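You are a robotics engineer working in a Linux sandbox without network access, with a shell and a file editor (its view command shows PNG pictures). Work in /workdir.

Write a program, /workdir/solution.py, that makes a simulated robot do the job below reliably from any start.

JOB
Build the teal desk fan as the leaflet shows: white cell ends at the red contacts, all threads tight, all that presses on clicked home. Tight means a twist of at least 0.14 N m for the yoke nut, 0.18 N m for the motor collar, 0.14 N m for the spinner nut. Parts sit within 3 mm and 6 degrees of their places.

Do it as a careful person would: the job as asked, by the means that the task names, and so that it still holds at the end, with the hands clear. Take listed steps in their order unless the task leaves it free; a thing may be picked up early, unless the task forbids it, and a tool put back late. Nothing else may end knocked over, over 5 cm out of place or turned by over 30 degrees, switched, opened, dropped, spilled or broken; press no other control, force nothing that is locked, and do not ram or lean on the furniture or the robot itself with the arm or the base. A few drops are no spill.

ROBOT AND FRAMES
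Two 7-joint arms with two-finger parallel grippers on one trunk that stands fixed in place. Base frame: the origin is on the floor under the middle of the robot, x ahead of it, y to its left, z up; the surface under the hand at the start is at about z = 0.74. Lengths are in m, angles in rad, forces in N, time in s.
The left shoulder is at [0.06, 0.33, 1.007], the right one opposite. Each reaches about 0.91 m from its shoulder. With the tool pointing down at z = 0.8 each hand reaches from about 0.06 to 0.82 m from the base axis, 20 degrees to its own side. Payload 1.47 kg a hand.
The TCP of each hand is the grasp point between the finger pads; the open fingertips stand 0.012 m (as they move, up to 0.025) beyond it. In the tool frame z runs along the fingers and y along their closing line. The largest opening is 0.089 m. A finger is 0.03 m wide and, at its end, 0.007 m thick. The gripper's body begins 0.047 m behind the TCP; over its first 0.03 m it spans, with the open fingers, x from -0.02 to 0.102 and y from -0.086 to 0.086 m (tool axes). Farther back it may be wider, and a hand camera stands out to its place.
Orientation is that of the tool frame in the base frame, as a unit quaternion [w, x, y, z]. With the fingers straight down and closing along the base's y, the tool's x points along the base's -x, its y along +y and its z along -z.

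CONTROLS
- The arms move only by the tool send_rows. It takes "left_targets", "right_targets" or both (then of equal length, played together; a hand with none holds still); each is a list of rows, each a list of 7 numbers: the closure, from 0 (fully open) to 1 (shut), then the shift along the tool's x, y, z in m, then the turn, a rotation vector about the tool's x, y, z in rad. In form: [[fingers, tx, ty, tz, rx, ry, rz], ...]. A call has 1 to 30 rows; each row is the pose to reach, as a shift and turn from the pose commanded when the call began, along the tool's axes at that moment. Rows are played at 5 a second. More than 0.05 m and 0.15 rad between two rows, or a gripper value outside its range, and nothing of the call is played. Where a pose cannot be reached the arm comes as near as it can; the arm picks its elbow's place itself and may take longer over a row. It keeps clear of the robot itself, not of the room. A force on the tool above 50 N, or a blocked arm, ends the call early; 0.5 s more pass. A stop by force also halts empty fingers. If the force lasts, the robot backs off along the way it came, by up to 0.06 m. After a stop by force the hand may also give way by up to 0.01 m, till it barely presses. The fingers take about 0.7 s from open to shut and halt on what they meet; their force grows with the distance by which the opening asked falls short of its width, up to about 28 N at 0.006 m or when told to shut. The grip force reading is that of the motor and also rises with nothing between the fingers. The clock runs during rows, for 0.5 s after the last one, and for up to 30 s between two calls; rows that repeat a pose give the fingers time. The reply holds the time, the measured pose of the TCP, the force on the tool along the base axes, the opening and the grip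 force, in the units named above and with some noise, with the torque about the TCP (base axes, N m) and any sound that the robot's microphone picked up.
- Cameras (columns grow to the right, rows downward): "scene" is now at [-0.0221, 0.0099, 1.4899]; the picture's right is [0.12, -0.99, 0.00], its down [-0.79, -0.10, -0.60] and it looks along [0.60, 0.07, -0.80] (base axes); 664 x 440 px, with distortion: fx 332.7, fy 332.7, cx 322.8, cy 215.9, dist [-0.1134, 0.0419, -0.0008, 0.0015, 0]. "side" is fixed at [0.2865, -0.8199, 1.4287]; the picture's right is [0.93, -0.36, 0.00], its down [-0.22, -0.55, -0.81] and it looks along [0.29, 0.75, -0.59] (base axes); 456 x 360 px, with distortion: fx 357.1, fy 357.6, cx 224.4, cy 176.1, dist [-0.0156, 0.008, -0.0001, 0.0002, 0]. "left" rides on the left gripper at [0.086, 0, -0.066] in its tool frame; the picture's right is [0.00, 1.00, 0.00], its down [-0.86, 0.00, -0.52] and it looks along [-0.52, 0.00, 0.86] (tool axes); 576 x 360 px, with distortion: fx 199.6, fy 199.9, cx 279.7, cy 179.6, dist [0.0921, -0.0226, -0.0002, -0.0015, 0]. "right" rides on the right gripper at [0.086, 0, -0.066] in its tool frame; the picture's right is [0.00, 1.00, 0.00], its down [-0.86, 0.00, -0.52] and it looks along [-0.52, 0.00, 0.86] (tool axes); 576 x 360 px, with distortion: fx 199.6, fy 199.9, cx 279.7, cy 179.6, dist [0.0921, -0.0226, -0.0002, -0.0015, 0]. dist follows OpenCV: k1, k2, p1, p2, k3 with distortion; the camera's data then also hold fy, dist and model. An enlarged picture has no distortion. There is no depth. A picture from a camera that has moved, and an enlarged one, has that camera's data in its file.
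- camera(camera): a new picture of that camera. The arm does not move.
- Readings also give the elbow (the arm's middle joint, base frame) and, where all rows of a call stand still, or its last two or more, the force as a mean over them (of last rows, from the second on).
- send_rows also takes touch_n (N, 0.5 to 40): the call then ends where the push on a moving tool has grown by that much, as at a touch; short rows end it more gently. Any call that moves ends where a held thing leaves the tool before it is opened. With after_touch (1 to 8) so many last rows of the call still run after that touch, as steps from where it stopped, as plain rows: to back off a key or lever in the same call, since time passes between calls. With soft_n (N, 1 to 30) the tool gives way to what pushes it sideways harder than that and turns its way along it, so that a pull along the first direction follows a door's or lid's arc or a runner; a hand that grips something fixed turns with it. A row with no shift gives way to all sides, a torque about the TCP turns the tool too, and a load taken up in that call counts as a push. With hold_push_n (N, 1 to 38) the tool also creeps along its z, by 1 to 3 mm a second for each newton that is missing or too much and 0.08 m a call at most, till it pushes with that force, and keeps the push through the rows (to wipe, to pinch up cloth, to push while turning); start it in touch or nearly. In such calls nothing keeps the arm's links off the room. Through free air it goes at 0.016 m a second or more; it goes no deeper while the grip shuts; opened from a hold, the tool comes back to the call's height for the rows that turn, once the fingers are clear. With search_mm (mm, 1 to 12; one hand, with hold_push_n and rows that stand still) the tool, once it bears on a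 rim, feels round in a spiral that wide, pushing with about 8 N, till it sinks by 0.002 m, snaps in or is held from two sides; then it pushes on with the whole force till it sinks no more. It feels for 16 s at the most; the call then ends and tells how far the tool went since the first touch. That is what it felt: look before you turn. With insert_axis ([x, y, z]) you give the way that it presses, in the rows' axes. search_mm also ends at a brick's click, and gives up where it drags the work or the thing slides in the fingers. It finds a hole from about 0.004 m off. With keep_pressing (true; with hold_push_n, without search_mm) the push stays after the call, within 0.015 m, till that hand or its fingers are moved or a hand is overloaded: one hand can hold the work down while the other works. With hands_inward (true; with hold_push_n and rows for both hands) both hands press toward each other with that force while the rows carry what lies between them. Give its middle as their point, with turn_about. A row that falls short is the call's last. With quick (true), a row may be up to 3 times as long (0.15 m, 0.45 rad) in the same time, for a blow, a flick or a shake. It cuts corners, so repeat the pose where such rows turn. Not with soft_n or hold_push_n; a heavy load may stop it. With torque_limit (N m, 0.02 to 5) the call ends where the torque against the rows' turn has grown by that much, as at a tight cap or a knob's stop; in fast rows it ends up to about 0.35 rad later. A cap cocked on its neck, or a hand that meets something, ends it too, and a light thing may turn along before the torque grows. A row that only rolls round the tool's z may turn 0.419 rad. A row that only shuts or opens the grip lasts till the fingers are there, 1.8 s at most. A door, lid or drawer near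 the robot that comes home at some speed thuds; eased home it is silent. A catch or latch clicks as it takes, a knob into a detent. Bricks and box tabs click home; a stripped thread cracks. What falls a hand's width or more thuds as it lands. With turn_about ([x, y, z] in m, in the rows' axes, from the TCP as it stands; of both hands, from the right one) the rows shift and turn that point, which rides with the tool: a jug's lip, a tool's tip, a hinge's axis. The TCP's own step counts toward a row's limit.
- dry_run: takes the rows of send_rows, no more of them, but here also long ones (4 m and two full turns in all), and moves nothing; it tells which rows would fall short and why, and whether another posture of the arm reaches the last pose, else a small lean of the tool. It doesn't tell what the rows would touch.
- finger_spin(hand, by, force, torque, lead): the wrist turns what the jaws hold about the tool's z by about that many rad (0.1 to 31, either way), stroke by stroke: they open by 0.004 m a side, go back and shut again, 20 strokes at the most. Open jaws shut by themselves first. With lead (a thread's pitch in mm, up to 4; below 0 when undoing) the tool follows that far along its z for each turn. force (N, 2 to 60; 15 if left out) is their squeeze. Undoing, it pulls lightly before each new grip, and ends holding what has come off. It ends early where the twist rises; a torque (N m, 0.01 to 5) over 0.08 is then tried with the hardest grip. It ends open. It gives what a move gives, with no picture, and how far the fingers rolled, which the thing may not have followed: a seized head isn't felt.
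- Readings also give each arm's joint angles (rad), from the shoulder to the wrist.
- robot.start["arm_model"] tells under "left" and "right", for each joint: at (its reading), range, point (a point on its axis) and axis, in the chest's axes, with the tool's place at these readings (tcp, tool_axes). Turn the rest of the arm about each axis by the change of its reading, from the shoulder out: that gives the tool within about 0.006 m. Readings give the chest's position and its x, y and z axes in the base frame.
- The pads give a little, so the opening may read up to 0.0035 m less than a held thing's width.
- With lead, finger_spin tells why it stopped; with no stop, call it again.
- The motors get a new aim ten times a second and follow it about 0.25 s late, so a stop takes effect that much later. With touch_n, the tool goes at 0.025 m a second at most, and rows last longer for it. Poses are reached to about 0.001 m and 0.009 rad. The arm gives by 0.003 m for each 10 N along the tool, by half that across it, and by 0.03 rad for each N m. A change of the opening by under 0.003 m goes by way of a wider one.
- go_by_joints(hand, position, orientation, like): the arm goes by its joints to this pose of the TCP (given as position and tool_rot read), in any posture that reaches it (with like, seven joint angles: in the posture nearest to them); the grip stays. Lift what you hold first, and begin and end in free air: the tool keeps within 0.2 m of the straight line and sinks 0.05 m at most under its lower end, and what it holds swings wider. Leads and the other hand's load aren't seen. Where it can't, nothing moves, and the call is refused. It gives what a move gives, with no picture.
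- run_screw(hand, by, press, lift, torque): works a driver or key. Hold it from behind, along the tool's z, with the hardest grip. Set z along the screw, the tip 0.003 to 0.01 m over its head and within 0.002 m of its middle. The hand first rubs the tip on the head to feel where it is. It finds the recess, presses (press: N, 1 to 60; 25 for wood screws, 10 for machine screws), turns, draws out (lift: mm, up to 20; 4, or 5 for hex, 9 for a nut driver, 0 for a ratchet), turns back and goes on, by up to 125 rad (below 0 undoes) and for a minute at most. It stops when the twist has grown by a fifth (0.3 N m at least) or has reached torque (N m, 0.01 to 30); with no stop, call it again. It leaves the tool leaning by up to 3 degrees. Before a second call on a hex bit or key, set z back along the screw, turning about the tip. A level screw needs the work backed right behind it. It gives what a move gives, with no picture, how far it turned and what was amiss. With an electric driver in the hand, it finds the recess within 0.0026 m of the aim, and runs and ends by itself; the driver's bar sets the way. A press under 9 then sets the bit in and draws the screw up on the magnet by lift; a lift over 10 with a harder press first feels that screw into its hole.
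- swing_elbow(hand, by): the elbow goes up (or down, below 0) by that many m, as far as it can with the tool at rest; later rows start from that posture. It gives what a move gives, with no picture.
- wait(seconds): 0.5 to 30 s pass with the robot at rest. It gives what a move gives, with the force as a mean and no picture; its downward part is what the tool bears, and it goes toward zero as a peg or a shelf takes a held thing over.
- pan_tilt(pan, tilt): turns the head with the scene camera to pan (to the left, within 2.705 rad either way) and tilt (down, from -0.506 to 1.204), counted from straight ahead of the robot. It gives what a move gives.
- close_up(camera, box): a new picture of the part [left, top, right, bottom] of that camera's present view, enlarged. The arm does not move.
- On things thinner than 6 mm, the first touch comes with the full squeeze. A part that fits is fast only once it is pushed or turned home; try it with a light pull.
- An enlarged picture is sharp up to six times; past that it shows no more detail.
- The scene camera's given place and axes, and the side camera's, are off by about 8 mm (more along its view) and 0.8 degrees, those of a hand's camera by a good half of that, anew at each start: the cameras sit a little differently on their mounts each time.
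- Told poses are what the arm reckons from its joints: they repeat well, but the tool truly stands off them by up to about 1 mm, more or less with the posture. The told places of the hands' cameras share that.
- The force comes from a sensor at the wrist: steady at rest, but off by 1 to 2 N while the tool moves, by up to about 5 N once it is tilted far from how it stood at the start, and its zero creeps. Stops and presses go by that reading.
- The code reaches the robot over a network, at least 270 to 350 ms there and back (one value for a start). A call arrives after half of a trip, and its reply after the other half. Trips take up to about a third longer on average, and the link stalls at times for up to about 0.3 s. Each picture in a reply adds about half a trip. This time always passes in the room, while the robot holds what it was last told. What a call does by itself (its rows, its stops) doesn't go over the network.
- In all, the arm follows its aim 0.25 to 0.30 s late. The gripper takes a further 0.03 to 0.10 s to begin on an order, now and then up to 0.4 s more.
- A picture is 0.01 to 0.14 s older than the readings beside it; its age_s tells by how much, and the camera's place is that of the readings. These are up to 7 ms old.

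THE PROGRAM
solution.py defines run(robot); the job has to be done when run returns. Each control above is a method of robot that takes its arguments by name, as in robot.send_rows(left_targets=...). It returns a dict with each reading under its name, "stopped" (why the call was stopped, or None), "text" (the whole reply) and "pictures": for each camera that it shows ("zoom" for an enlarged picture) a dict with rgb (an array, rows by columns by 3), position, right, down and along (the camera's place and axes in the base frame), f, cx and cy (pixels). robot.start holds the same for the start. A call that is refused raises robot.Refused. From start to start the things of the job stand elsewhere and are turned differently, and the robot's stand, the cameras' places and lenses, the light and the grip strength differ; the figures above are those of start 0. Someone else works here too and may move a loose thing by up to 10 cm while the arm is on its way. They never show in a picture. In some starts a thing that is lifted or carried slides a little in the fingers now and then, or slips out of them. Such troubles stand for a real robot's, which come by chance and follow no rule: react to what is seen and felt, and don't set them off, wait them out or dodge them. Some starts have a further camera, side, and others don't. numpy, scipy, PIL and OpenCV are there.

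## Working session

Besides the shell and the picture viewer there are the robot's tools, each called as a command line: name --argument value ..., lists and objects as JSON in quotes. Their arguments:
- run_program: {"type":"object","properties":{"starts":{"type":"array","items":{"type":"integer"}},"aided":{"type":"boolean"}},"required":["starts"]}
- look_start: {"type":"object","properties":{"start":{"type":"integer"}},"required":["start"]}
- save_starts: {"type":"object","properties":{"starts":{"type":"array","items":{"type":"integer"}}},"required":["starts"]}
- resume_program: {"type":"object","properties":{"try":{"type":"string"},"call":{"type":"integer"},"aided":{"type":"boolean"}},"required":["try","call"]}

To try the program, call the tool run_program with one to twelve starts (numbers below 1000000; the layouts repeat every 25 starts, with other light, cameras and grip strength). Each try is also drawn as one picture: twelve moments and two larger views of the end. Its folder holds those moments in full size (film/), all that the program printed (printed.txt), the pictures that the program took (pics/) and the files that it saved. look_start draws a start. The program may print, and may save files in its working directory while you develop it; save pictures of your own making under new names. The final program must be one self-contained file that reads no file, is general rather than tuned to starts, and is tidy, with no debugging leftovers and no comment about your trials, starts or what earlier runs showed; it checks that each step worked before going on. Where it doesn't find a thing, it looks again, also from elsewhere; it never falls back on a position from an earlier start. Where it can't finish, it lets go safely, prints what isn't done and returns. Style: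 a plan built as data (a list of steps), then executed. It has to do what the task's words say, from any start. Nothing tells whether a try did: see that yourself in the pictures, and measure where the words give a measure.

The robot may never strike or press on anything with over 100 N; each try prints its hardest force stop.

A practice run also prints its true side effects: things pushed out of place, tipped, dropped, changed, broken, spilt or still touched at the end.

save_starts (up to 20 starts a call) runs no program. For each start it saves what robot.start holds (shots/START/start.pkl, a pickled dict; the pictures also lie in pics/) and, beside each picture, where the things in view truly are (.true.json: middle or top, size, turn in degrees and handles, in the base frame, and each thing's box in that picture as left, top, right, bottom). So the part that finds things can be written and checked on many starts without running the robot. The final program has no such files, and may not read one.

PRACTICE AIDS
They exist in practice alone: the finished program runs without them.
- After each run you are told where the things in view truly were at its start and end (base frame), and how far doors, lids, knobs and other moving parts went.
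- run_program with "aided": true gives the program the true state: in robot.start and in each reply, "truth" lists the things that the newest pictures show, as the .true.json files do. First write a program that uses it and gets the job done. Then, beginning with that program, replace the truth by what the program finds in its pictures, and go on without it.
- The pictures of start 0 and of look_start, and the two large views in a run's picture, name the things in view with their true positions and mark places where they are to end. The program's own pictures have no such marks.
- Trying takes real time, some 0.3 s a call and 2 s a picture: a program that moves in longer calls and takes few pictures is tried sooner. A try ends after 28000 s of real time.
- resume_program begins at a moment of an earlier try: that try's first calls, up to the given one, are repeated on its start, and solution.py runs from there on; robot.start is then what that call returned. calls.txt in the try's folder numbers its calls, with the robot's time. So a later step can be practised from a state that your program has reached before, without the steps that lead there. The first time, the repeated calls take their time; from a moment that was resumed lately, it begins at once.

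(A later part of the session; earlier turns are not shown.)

```bash
cd /workdir/src; cat parts.py; cat ../dev/ck.py; sed -n 1,60p ../dev/sub.py
```

```text
# --------------------------------------------------------------------------
# The things on the bench (mm; the origin is the middle of the underside)
# --------------------------------------------------------------------------

BOTH = (-1, 1)
CELL_ROWS = (-4, 30)
ALONG_X = pose((0, 0, 9.2 * MM), (0, math.pi / 2, 0))
FAINT = dict(top=0.3, side=0.0, foot=0.0)
BLANK = dict(top=0.0, side=0.0, foot=0.0)

BASE = Shape(
    360,
    Solid(oblong(137.5, 127.5), 0, 4.5, "teal", top=0.3, side=0.7, foot=0.6),
    Solid(oblong(132.5, 122.5, corner=5), 4.5, 12.6, "teal", [oblong(128.4, 118.4, corner=3)], top=0.5, side=0, foot=0),
    *(Solid(oblong(52, 8, 0, y), 4, 7.6, "dark") for y in CELL_ROWS),
    *(Solid(oblong(4.2, 16, 34.95 * k, y), 4, 20.75, "red" if k > 0 else "dark") for y in CELL_ROWS for k in BOTH),
    *(Solid(oblong(5.8, 2.8, 22 * i, y + 11.1 * k), 4, 17.2, "dark") for y in CELL_ROWS for i in BOTH for k in BOTH),
    *(Solid(oblong(17.5, 69.7, 52 * k, 14), 4, 10.5, "teal", [oblong(15.5, 67.5, 52 * k, 14)], **FAINT) for k in BOTH),
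    *(Solid(oblong(3.6, 28, 40.5 * k, -42), 4, 11.8, "teal", **FAINT) for k in BOTH))

WEIGHT = Shape(180, Solid(oblong(12.1, 64), 0, 19.9, "light", mirror=True, side=0.4, foot=0.3, fillet=0.8))

CELL = Shape(
    360,
    Solid(disc(18.5), -32.3, 24.5, "purple", top=0.5, foot=1.0, frame=ALONG_X),
    Solid(disc(18.5), 24.5, 31.6, "light", foot=0.5, fillet=0.2, frame=ALONG_X),
    Solid(disc(8), 31.6, 33, frame=ALONG_X, **BLANK))

BOARD = Shape(
    180,
    Solid(oblong(75.8, 24), 0, 2.4, "lime", side=0, foot=0.1),
    Solid(oblong(13.7, 21.2), 2.4, 11.5, "dark", foot=0.5),
    *(Solid(oblong(11.9, 12, 22 * k), 2.4, 9.6, "light", mirror=True, side=0.2, foot=0.1) for k in BOTH),
    *(Solid(disc(5.9, 22 * k), 9.6, 36, "light", mirror=True, side=0.4) for k in BOTH))

SHELL = Shape(
    360,
    Solid(oblong(136.6, 126.2, corner=5.7), 0, 27.25, "teal", side=0.5, fillet=2.0),
    *(Solid(disc(8.75, 22 * k, -42), 27.25, 27.3, "dark", top=3.0, side=0, foot=0) for k in BOTH),
    Solid(oblong(18, 18, 0, 14), 27.3, 31.5, "teal", top=0.7, side=0.5, foot=0.5),
    Solid(disc(8, 0, 14), 32.7, 48.3, "grey", top=0.3, side=1.5),
    Solid(disc(6, 0, 14), 48.3, 49.7, top=0.7, side=0, foot=0))

KNOB = Shape(0, Solid(disc(20.4), 0, 13.7, "light", side=0.4, fillet=0.8))

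YOKE = Shape(
    180,
    Solid(oblong(144, 26), 0, 5.6, "light", [oblong(18.8, 18.8)], side=0.3),
    *(Solid(oblong(8, 26, 76 * k), 0, 94.3, "light", top=0.2) for k in BOTH),
    *(Solid(oblong(8, 7.67, 76 * k, 9.165 * i), 94.3, 109, "light", top=0.3, foot=0) for k in BOTH for i in BOTH),
    *(Solid(oblong(8, 5.7, 76 * k, 10.15 * i), 109, 111, "light", side=0, foot=0) for k in BOTH for i in BOTH))

NUT = Shape(0, Solid(disc(30.2), 4, 16.2, "dark", [disc(8.65)], side=0.4),
            Solid(disc(18), 0, 4, None, [disc(10.6)], **FAINT))

DRUM = Shape(
    180,
    Solid(disc(130.4), 0, 51.8, "teal", [disc(125.1)], side=0.5),
    Solid(disc(38), 0, 19.9, "teal", [disc(32.1)], side=0.3, foot=0),
    *(Solid(oblong(3, 16, 12.8 * k), 3, 19.9, "teal", top=0.7, side=0, foot=0) for k in BOTH),
    *(Solid(oblong(6.5, 18.2, 68.25 * k), 25, 39, "teal", top=1.5, side=0.5) for k in BOTH),
    *(Solid(oblong(8.6, 9.9, 75.8 * k), 29.2, 38.7, "teal", top=3.0, side=1.5, foot=1.0) for k in BOTH))

SPOKES = Shape(30, *(Solid(oblong(42, 2.5, 41), 0, 2.5, side=0, foot=0, frame=flat_mm(degrees=15 + 30 * k)) for k in range(12)))

CLIP = Shape(180, Solid(oblong(12.8, 31), 0, 5.8, "dark", top=0.6, side=0.6, foot=1.0),
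             Solid(oblong(11.45, 30.3), 5.8, 14, "dark", side=0.6, foot=0))

MOTOR = Shape(
    180,
    Solid(disc(28.1, flats=22), 0, 21.7, "light", mirror=True, side=0.3, foot=0.2, fillet=0.2),
    Solid(disc(11.9), 21.7, 27, "orange", side=0.7, foot=0.7),
    Solid(disc(5.9), 27, 53.7, "grey", top=0.4, side=0.6, mirror=True))

COLLAR = Shape(0, Solid(disc(46.3), 12, 15, "light", [disc(14.8)], side=0, foot=0),
               Solid(disc(46.3), 0, 12, "light", [disc(39.1)], top=0, side=0.3))

BLADE = np.array([(10.6, -7.8, 0.2), (23.4, -14.1, 0.2), (37.7, -18.5, 0.2), (54.1, -17.6, 0.2),
                  (54.3, 17.6, 11.3), (41.2, 7.8, 11.3), (27.7, 3.5, 11.0), (13.0, 1.7, 11.1)])
IMPELLER = Shape(
    72,
    Solid(disc(26), 0, 19, "grey", [disc(6.6)], side=0.3, foot=0),
    *(Sheet(apply(flat_mm(degrees=72 * k), BLADE), "grey", 0.4) for k in range(5)))

SPINNER = Shape(0, Solid(disc(22.4), 0, 10, "orange", top=0.4, side=0.4),
                Solid(disc(19.9), 10, 12.7, "orange", top=0.7, side=0, foot=0))

GRILLE = Shape(
    0,
    Solid(disc(136.7), 0, 21.9, "light", [disc(125.2)], side=0.5),
    Solid(disc(86.5), 19, 21.9, "light", [disc(82.1)], **FAINT),
    Solid(disc(42.2), 19, 31.5, "light", [disc(30.6)], side=0.2, foot=0))

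CAP = Shape(0, Solid(disc(38.3), 6, 13.2, "light", mirror=True, side=0.3, foot=0.2, fillet=0.8),
            Solid(disc(30), 0, 6, top=0, side=0.01, foot=0.01, fillet=0.6))

RACK_FLOOR = 6.2 * MM
RACK = Shape(
    180,
    Solid(oblong(71.5, 63.3), 0, 6.2, "dark", side=0.5, foot=0.5),
    *(Solid(oblong(6, 3, 26 * k, y), 6.2, 15, "dark", **FAINT) for k in BOTH for y in (-28, -6, 6, 28)))

LEAFLET = Shape(360, Solid(oblong(305, 510, 152.5), -3, 0, "light", side=0, foot=0,
                           frame=pose(rotvec=(0, -math.radians(55), 0))))

BENCH = Shape(180, Solid(oblong(845, 1222), -1, 0, "mat", side=0, foot=0))


def likenesses(shape, T):
    """The poses in which a shape looks as it does at T."""
    step = shape.period or math.radians(15)
    return [T @ flat(yaw=k * step) for k in range(round(2 * math.pi / step))]


def lowest(shape, T):
    return apply(T, shape.corners)[:, 2].min()


def grounded(shape, T):
    """How a shape that is turned like T rests over the origin of a level surface."""
    return shifted(T, -np.r_[apply(T, shape.middle)[:2], lowest(shape, T)])


TOPPLED = {
    WEIGHT: [(0, 90)],
    BOARD: [(108, 0)],
    KNOB: [(90, 0), (180, 0)],
    YOKE: [(90, 0)],
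    NUT: [(90, 0), (180, 0)],
    CLIP: [(0, 90), (90, 0), (180, 0)],
    MOTOR: [(0, 90), (90, 0), (0, 104), (108, 0)],
    COLLAR: [(90, 0), (180, 0)],
    SPINNER: [(90, 0), (180, 0)],
    CAP: [(90, 0), (180, 0)],
}


# Two rings on a part's underside, and their height (mm). Only on that side is the inner one much the darker.
UNDERSIDES = {KNOB: (disc(4), disc(13), 0), SPINNER: (disc(4), disc(13), 0), NUT: (disc(14), disc(25), 4),
              COLLAR: (disc(35), disc(42.5), 0), CLIP: (disc(1) * (7, 24), disc(1) * (11, 30), 0)}


def rests(shape):
    """The ways in which a shape may come to rest, the upright one first."""
    return [np.eye(4)] + [grounded(shape, pose(rotvec=np.radians([*tip, 0]))) for tip in TOPPLED.get(shape, ())]
import sys,os,pickle
sys.path.insert(0,'/workdir/dev')
FILES=('geom','shape','parts','picture','detect','arm','world','eyes','grips','handler','builder')
os.makedirs('/tmp/ck',exist_ok=True); os.chdir('/tmp/ck')
for f in FILES: exec(compile(open(f'/workdir/src/{f}.py').read(),f'/workdir/src/{f}.py','exec'))
exec(open('/workdir/dev/hooks.py').read().replace('__CONFIG__','{}'))
from show import mont,lab
def trace(*a): print(*[round(x,3) if isinstance(x,float) else x for x in a if not isinstance(x,(Fit,Picture,Shape))])
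def load(path):
    DEV['robot']=None
    b=Builder.__new__(Builder)
    b.__dict__.update(Loader(open('/workdir/runs/'+path,'rb')).load()[0]); DEV['builder']=b
    return b
def loadfit(path):
    d=pickle.load(open('/workdir/runs/'+path,'rb'))
    t=d['told']
    p=Picture(dict(rgb=d['rgb'],position=t[:3,3],right=t[:3,0],down=t[:3,1],along=t[:3,2],f=d['f'],cx=d['centre'][0],cy=d['centre'][1]),inv(t)@d['camera'],d['cast'])
    for n,T in d['screens']:
        if n: p.screen(globals()[n],T)
        else: p.screen(fingers_shape(round(min(d['arms'],key=lambda a:norm(a[0][:3,3]-T[:3,3]))[1],3)),T)
    return p,d
def draw(im,pic,shape,T,col=(0,255,255),k=1,off=(0,0)):
    ev=EdgeView(shape,pic,inv(pic.camera)@T)
    for p in pic.project(apply(T,ev.points)):
        q=((p-off+0.5)*k-0.5)*16; cv2.circle(im,(int(q[0]),int(q[1])),10,col,-1,cv2.LINE_AA,4)
def sub(f,a,b):
    s=open(f).read(); assert s.count(a)==1,(f,a,s.count(a)); open(f,'w').write(s.replace(a,b))
def between(f,a,b,new):
    s=open(f).read(); assert s.count(a)==1,(f,a,s.count(a)); i=s.index(a); j=s.index(b,i) if b else len(s); open(f,'w').write(s[:i]+new+s[j:])
```

```bash
cd /workdir/src; cat detect.py; sed -n 1,103p geom.py
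```

```text
# --------------------------------------------------------------------------
# Searching pictures for shapes by their colours and edges
# --------------------------------------------------------------------------

COLOURS = ("mat", "teal", "lime", "light", "grey", "dark", "purple", "orange", "red")
SLANTS = 8
FULL, UNKNOWN = 250, 75


def chroma(rgb):
    logs = np.log(rgb + 8.0)
    return logs[..., 1] - logs[..., 0], logs[..., 2] - logs[..., 1]


def colour_cast(rgb):
    """How much too blue a camera shows the green mat."""
    green, blue = chroma(cv2.GaussianBlur(np.asarray(rgb, np.float32), (0, 0), 1.5))
    mat = (green > 0.4) & (blue < 0.05)
    return float(np.median((blue + 0.1 * green)[mat])) + 0.085 if mat.sum() > 500 else 0.0


def colour_maps(rgb, cast):
    """How much each pixel looks like each of the colours, in their order."""
    green, blue = chroma(rgb)
    blue -= cast
    value = rgb[..., 1]
    usual = float(np.median(value[green > 0.2])) if np.mean(green > 0.2) > 0.02 else 90.0
    nearby = cv2.resize(cv2.medianBlur(value[::6, ::6].astype(np.uint8), 11), value.shape[::-1])
    neutral = ramp(np.abs(green), 0.3, 0.14) * ramp(np.abs(blue), 0.35, 0.2)
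    yield np.maximum(ramp(green, 0.0, 0.15) * ramp(blue + 0.1 * green, 0.04, -0.02), UNKNOWN / FULL)
    yield ramp(green, 0.08, 0.25) * ramp(blue + 0.1 * green, -0.06, -0.01)
    yield ramp(green, 0.0, 0.1) * ramp(blue + 0.25 * green, 0.03, -0.06)
    yield neutral * ramp(value / usual, 0.7, 1.25)
    yield neutral
    yield neutral * ramp(value / np.maximum(usual, nearby), 2.0, 1.1)
    yield ramp(blue - green, 0.15, 0.45) * ramp(blue, 0.05, 0.2)
    yield ramp(blue, -0.2, -0.4) * ramp(green, 0.15, 0.0)
    yield ramp(green, -0.05, -0.3) * ramp(np.abs(blue), 0.35, 0.2)


def edge_maps(rgb):
    """How much each pixel looks like an edge of each slant."""
    xx = xy = yy = 0
    for channel in cv2.split(rgb):
        root = cv2.GaussianBlur(np.sqrt(np.maximum(channel, 0)), (0, 0), 0.7)
        across, down = (cv2.Sobel(root, cv2.CV_32F, *axis, scale=1 / 8) for axis in ((1, 0), (0, 1)))
        xx, xy, yy = xx + across * across, xy + across * down, yy + down * down
    for k in range(SLANTS):
        s, c = math.sin(k * math.pi / SLANTS), math.cos(k * math.pi / SLANTS)
        square = np.maximum(s * s * xx - 2 * s * c * xy + c * c * yy, 0)
        strength = np.maximum(np.sqrt(square) - np.sqrt(np.maximum(xx + yy - square, 0)), 0) ** 2
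        yield cv2.blur(cv2.dilate(strength / (strength + 0.04), np.ones((2, 2))), (2, 2), anchor=(0, 0))


def shrinkage(tolerance, grain):
    return 2 ** (max(0, round(2 * math.log2(tolerance / grain))) / 2)


def clues(picture, shrink):
    """Maps of how much each pixel looks like each colour and each slant of edge, at a coarser size."""
    if shrink not in picture.clues:
        small = cv2.resize(picture.rgb, None, fx=1 / shrink, fy=1 / shrink, interpolation=cv2.INTER_AREA)
        layers = itertools.chain(colour_maps(cv2.GaussianBlur(small, (0, 0), 0.6), picture.cast), edge_maps(small))
        maps = np.array([np.pad(np.uint8(layer * FULL + 0.5), 1, constant_values=UNKNOWN) for layer in layers])
        picture.clues[shrink] = maps, 0
    maps, known = picture.clues[shrink]
    if known != len(picture.screens):
        taken = np.pad(cv2.resize(picture.taken, (maps.shape[2] - 2, maps.shape[1] - 2), interpolation=cv2.INTER_AREA), 1)
        if picture.cluttered:
            maps[COLOURS.index("mat"), cv2.dilate(taken, np.ones((3, 3))) > 0] = FULL
        else:
            maps[:, taken > 0] = UNKNOWN
        picture.clues[shrink] = maps, len(picture.screens)
    return maps


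@functools.lru_cache(maxsize=4000)
def probes(shape, eye, up, tolerance):
    """Points on and round a shape as seen from an eye, what each should look like, and its weight."""
    eye, rng = shape.middle + np.array(eye), np.random.default_rng(0)
    spacing = max(1.5 * tolerance, shape.radius / 14)
    points, ways, out, trust = seen_edges(shape.solids, eye, spacing, up != (0, 0, 1))
    rows = [np.c_[points, ways, np.full(len(trust), -1), np.outer(trust / trust.sum(), [1, 0, 0])]]
    patches = {}
    for solid in (solid for solid in shape.solids if solid.colour):
        skin, normals, flank = solid.skin(spacing)
        area = np.sum(normals * (eye - skin), 1) * ~(solid.mirror & (normals @ up < 0.75)) * np.where(flank, 0.6, 1.0)
        colour = "grey" if solid.mirror and norm(eye - shape.middle) < 0.4 else solid.colour
        patches.setdefault(colour, []).append(np.c_[skin + 0.1 * MM * normals, area][area > 0])
    sight = (points - eye) / np.linalg.norm(points - eye, axis=1, keepdims=True)
    aside = np.cross(ways, sight)
    aside *= (np.sign(np.sum(aside * out, 1)) / (np.linalg.norm(aside, axis=1) + 1e-9))[:, None]
    patches["mat"] = [np.c_[points + (2 * tolerance + MM) * aside + 2 * shape.radius * sight, trust]]
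    for colour, patch in patches.items():
        patch = np.vstack(patch)
        patch = patch[rng.permutation(len(patch))[:160]]
        patch = patch[~hidden_by(shape.solids, patch[:, :3], eye)][:60]
        if colour == "mat":
            patch[:, :3] += 2 * shape.radius * (eye - patch[:, :3]) / np.linalg.norm(eye - patch[:, :3], axis=1, keepdims=True)
        weight = patch[:, 3] / max(patch[:, 3].sum(), 1e-9) * len(patch) ** 0.5
        rows.append(np.c_[patch[:, :3], np.tile([0, 0, 0, COLOURS.index(colour)], (len(patch), 1)),
                          np.outer(weight, [0, 0, 1] if colour == "mat" else [0, 1, 0])])
    rows = np.vstack(rows)
    return rows[:, :3], rows[:, 3:6], rows[:, 6].astype(int), rows[:, 7:] / np.maximum(rows[:, 7:].sum(0), 1e-9)


def likeness(shape, picture, T, shifts, tolerance):
    """For the shape at T and each shift: how well its edges, its colours and the mat round it show."""
    middle, back = apply(T, shape.middle), inv(picture.camera)
    eye = apply(inv(T), picture.camera[:3, 3]) - shape.middle
    distance = 1.3 ** round(math.log(norm(eye), 1.3))
    eye = np.round(eye / norm(eye) * 8) / 8 * distance
    points, ways, layers, weights = probes(shape, tuple(eye), tuple(T[2, :3].round() + 0), tolerance)
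    shrink = shrinkage(tolerance, picture.grain(middle))
    maps = clues(picture, shrink)
    points = apply(back @ T, points)
    way = picture.pixels(points + 1e-4 * ways @ (back @ T)[:3, :3].T) - picture.pixels(points)
    slant = np.rint(np.arctan2(way[:, 1], way[:, 0]) / math.pi * SLANTS).astype(int) % SLANTS
    layers = np.where(layers < 0, len(COLOURS) + slant, layers).astype(np.int32)
    shifts = (shifts @ back[:3, :3].T).astype(np.float32)
    x, y, z = (points[:, k].astype(np.float32) + shifts[:, k, None] for k in range(3))
    scale = np.float32(picture.f / shrink) / z
    centre = ((picture.centre + 0.5) / shrink + 1).tolist()
    columns = np.clip(x * scale + centre[0], 0, maps.shape[2] - 1).astype(np.int32)
    rows = np.clip(y * scale + centre[1], 0, maps.shape[1] - 1).astype(np.int32)
    return np.float32(maps.ravel()[(layers * maps.shape[1] + rows) * maps.shape[2] + columns]) @ np.float32(weights / FULL)


def merit(marks):
    edges, colours, mat = np.moveaxis(marks, -1, 0)
    return (edges + 0.02) ** 0.5 * (colours + 0.02) ** 0.5 * (0.5 + 0.5 * mat)


def coarseness(shape):
    return float(np.clip(shape.radius / 20, 1.25 * MM, 8 * MM))


def search(shape, picture, places, rest=np.eye(4), yaws=None, keep=3, tolerance=None):
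    """The likeliest poses of a shape at the given places, best first. rest is how it lies at yaw 0."""
    tolerance = tolerance or coarseness(shape)
    if yaws is None:
        period = shape.period if abs(rest[2, 2]) > 0.99 else 2 * math.pi
        yaws = np.linspace(0, period, max(1, round(period * shape.radius / tolerance / 2.5)), endpoint=False)
    found = []
    tiles = np.round((places[:, :2] - places[:, :2].mean(0)) / 0.16)
    for tile in np.unique(tiles, axis=0):
        batch = places[np.all(tiles == tile, 1)]
        centre = batch.mean(0)
        for yaw in yaws:
            T = flat(*centre, yaw) @ rest
            merits = merit(likeness(shape, picture, T, batch - centre, tolerance))
            for _ in range(keep):
                k = np.argmax(merits)
                found.append((merits[k], shifted(T, batch[k] - centre)))
                merits[np.linalg.norm(batch - batch[k], axis=1) < 4 * tolerance] = 0
    best = []
    for _, T in sorted(found, key=lambda item: -item[0]):
        near = [other for other in best if norm(apply(T, shape.middle) - apply(other, shape.middle)) < 6 * tolerance]
        apart = [abs(wrap(norm(rotvec(inv(other) @ T)), shape.period or 1e-6)) * shape.radius for other in near]
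        if min(apart, default=1.0) > 6 * tolerance and (len(near) < 2 or len(places) == 1):
            best.append(T)
        if len(best) == keep:
            break
    return best


def polish(shape, picture, T):
    """Fits a pose that a search has given, and scores it."""
    tolerance, spread = coarseness(shape), on_level(shape, T=T)
    if picture.grain(T[:3, 3]) < tolerance / 2:
        tolerance = max(tolerance / 2.5, 0.7 * MM)
        turns = np.linspace(-3, 3, 7) * 1.5 * tolerance / shape.radius if spread[5] else [0.0]
        middle = apply(T, shape.middle)
        T = search(shape, picture, grid(middle, 4 * tolerance, tolerance), shifted(T, -middle), turns, 1, tolerance)[0]
    result = fit(shape, [picture], T, spread, 2.5 * tolerance)
    if shape is DRUM and tilt_of(T) < 0.1:
        poses = search(shape.key, picture, result.pose[None, :3, 3], keep=5, tolerance=tolerance)
        turned = [fit(shape.key, [picture], T, on_level(shape, 0.5 * MM), 2 * tolerance) for T in poses]
        T = max(turned, key=lambda other: other.agreement).pose
        result = fit(shape, [picture], T, spread, tolerance)
    result.score = score(shape, picture, result)
    return result


def score(shape, picture, result):
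    tolerance = max(coarseness(shape) / 2.5, 0.7 * MM, picture.grain(result.pose[:3, 3]))
    marks = likeness(shape, picture, result.pose, np.zeros((1, 3)), tolerance)[0]
    return float(merit(np.r_[(marks[0] + result.agreement * result.share ** 0.5) / 2, marks[1:]]))


def hollowness(shape, picture, T):
    """How much the picture speaks for (above 0) or against the underside that it would show of the shape at T."""
    ray = picture.camera[:3, 3] - T[:3, 3]
    if shape not in UNDERSIDES or T[:3, 2] @ ray > -0.3 * norm(ray):
        return 0.0
    *rings, height = UNDERSIDES[shape]
    colours = (sample(picture.smooth, picture.project(apply(T, np.c_[ring, np.full(len(ring), height)] * MM))[None]) for ring in rings)
    inner, outer = (np.percentile(colour[0], 15, axis=0) + 5 for colour in colours)
    return 1.5 * (0.8 - np.clip(min(inner / outer), 0.55, 1))


def end_for_end(shape, T, eye):
    """The pose on the bench that looks like T, but with the ends changed round."""
    centre = shape.solids[0].corners.mean(0) if shape is NUT else shape.middle
    T, ray = T @ pose(centre, (math.pi, 0, 0)) @ pose(-centre), eye - apply(T, centre)
    return shifted(T, ray / ray[2] * (TABLE_Z - lowest(shape, T)))


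def promising(shape, picture, places, rest=np.eye(4)):
    """Those places at which the picture shows some edges and enough of the shape's main colour."""
    grain = picture.grain(places.mean(0))
    shrink = shrinkage(coarseness(shape), grain)
    maps = clues(picture, shrink)
    width = 1 + 2 * int(0.8 * shape.radius / grain / shrink)
    pixels = picture.project(places + apply(rest, shape.middle))
    worth = picture.shows(pixels)
    names = {solid.colour for solid in shape.solids} if picture.cluttered else {shape.solids[shape is BOARD].colour}
    colour = maps[[name in names for name in COLOURS] + [False] * SLANTS].max(0)
    for layer in (np.float32(colour) / FULL, (np.float32(maps[len(COLOURS):].max(0)) / FULL) ** 3):
        amount = cv2.blur(layer * (layer > (UNKNOWN + 2) / FULL), (width, width))
        columns, rows = np.clip((pixels + 0.5) / shrink + 1, 0, np.array(amount.shape[::-1]) - 1).astype(int).T
        worth &= amount[rows, columns] > 0.04
    return places[worth]


def sightings(shape, picture, places, rest=np.eye(4), keep=4):
    """Scored fits of a shape at the most likely of the given places, best first."""
    places = promising(shape, picture, places, rest)
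    poses = search(shape, picture, places, rest, keep=keep) if len(places) else []
    return sorted((polish(shape, picture, T) for T in poses), key=lambda result: -result.score)


def attitudes(shape):
    """The ways in which a fallen part may be turned about its middle, 0.3 rad apart."""
    def angles(span, scale=1.0):
        return np.linspace(0, span, max(1, round(span * scale / 0.3)), endpoint=False)

    for tilt in np.arange(0, math.pi if shape in TOPPLED else 0.7, 0.3):
        for way, spin in itertools.product(angles(2 * math.pi, math.sin(tilt)), angles(shape.period)):
            T = flat(yaw=way) @ pose(rotvec=(0, tilt, 0)) @ flat(yaw=spin - way) @ pose(-shape.middle)
            if shape is not CELL or abs(T[2, 1]) < 0.08:
                yield T


def fit_freely(shape, pictures, T, reach):
    """Fits a part's height and slant, too, to pictures taken at different places, and scores the result."""
    spread = (0.01, 0.01, 0.01, 0.0 if shape is CELL else 0.2, 0.2, 0.2 if shape.period else 0.0)
    result = fit(shape, pictures, T, spread, reach, T @ pose(shape.middle))
    result.score = float(np.mean([score(shape, picture, result) for picture in pictures]))
    return result


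def rating(shape, pictures, T, shifts, tolerance):
    """How much all pictures look like the shape at T with each shift; not at all where it sinks into the bench."""
    ratings = np.float32(lowest(shape, T) + shifts[:, 2] > TABLE_Z - tolerance)
    for picture in pictures if ratings.any() else ():
        ratings[ratings > 0] *= merit(likeness(shape, picture, T, shifts[ratings > 0], tolerance))
    return ratings


def home_in(shape, pictures, T, tolerance):
    """Shifts and turns a pose step by step to where the pictures look most like the shape; gives its rating, too."""
    steps = np.mgrid[-1:2, -1:2, -1:2].reshape(3, -1).T * 0.7 * tolerance
    turns = [np.zeros(3)] + [axis * k for axis in np.eye(3)[shape is CELL:2 + bool(shape.period)] for k in BOTH]
    for _ in range(6):
        poses = [T @ pose(shape.middle, turn * tolerance / shape.radius) @ pose(-shape.middle) for turn in turns]
        ratings = np.array([rating(shape, pictures, other, steps, tolerance) for other in poses])
        turn, step = np.unravel_index(np.argmax(ratings), ratings.shape)
        T = shifted(poses[turn], steps[step])
        if not turn and not steps[step].any():
            break
    return ratings.max(), T


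def distinct(shape, rated, apart, keep, possible):
    """The best of some rated poses that are possible and differ from each other."""
    marks, best = [shape.middle, shape.middle + UP * shape.radius, shape.middle + (shape.radius * bool(shape.period), 0, 0)], []
    for _, T in sorted(rated, key=lambda item: -item[0]):
        alike = np.array([apply(like, marks) for like in likenesses(shape, T)[:5 if shape.period else 1]])
        if all(np.linalg.norm(alike - apply(other, marks), axis=2).max(1).min() > apart for other in best) and possible(T):
            best.append(T)
        if len(best) == keep:
            break
    return best


def search_freely(shape, pictures, places, tolerance, possible):
    """Scored fits of a shape that is turned any way, with its middle near one of the places, best first."""
    for picture in pictures:
        places = promising(shape, picture, places, pose(-shape.middle)) if len(places) else places
    rated, tiles = [], np.round((places[:, :2] - places[:, :2].min(0, initial=9)) // 0.08)
    for tile, attitude in itertools.product(np.unique(tiles, axis=0), attitudes(shape)):
        batch = places[np.all(tiles == tile, 1)]
        ratings = rating(shape, pictures, shifted(attitude, batch.mean(0)), batch - batch.mean(0), tolerance)
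        rated.append((ratings.max(), shifted(attitude, batch[np.argmax(ratings)])))
    for keep in (60, 40, 15):
        rated = [home_in(shape, pictures, T, tolerance) for T in distinct(shape, rated, 3 * tolerance, keep, possible)]
        tolerance = max(tolerance / 2, MM)
    fits = [fit_freely(shape, pictures, T, 3 * MM) for T in distinct(shape, rated, 2 * MM, 10, possible)]
    fits = [fit_freely(shape, pictures, result.pose, 1.5 * MM) for result in fits]
    return sorted((result for result in fits if possible(result.pose)), key=lambda result: -result.score - result.agreement)
"""Builds the teal desk fan of the leaflet with a two-armed robot."""
import copy
import functools
import itertools
import math
import re
from dataclasses import dataclass, replace

import cv2
import numpy as np
from numpy.linalg import inv
from scipy.ndimage import maximum_filter1d
from scipy.optimize import least_squares
from scipy.spatial import cKDTree
from scipy.spatial.transform import Rotation
from scipy.stats import qmc

MM = 0.001
TABLE_Z = 0.74
UP = np.array([0.0, 0.0, 1.0])


# --------------------------------------------------------------------------
# Poses (4 x 4 matrices)
# --------------------------------------------------------------------------

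def pose(position=(0, 0, 0), rotvec=(0, 0, 0)):
    T = np.eye(4)
    T[:3, :3] = cv2.Rodrigues(np.array(rotvec, float))[0]
    T[:3, 3] = position
    return T


def flat(x=0.0, y=0.0, z=0.0, yaw=0.0):
    c, s = math.cos(yaw), math.sin(yaw)
    return np.array([[c, -s, 0, x], [s, c, 0, y], [0, 0, 1, z], [0, 0, 0, 1.0]])


def flat_mm(x=0.0, y=0.0, z=0.0, degrees=0.0):
    return flat(x * MM, y * MM, z * MM, math.radians(degrees))


def apply(T, points):
    return np.asarray(points) @ T[:3, :3].T + T[:3, 3]


def rotvec(T):
    return Rotation.from_matrix(T[:3, :3]).as_rotvec()


def twist(T):
    return np.r_[T[:3, 3], rotvec(T)]


def nudge(six):
    return pose(six[:3], six[3:])


def yaw_of(T):
    return math.atan2(T[1, 0], T[0, 0])


def tilt_of(T):
    return math.acos(min(1.0, max(-1.0, T[2, 2])))


def toppled(T):
    return tilt_of(T) > 0.6


def wrap(angle, period=2 * math.pi):
    return (angle + period / 2) % period - period / 2


def norm(v):
    return float(np.linalg.norm(v))


def shifted(T, shift):
    out = T.copy()
    out[:3, 3] += shift
    return out


def raised(T, height):
    return shifted(T, UP * height)


def turned_about(axis, angle, T):
    """The pose T, turned about the upright line through the origin of the pose axis."""
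    return flat(*axis[:2, 3], 0, angle) @ flat(*-axis[:2, 3]) @ T


def ramp(x, zero, one):
    return np.clip((x - zero) / (one - zero), 0, 1)


def grid(centre, radius, step):
    """Places on a level square grid within a circle."""
    count = int(radius / step)
    xy = np.mgrid[-count:count + 1, -count:count + 1].reshape(2, -1).T * step
    xy = xy[np.linalg.norm(xy, axis=1) <= radius + 1e-9]
    return np.c_[xy, np.zeros(len(xy))] + centre
```

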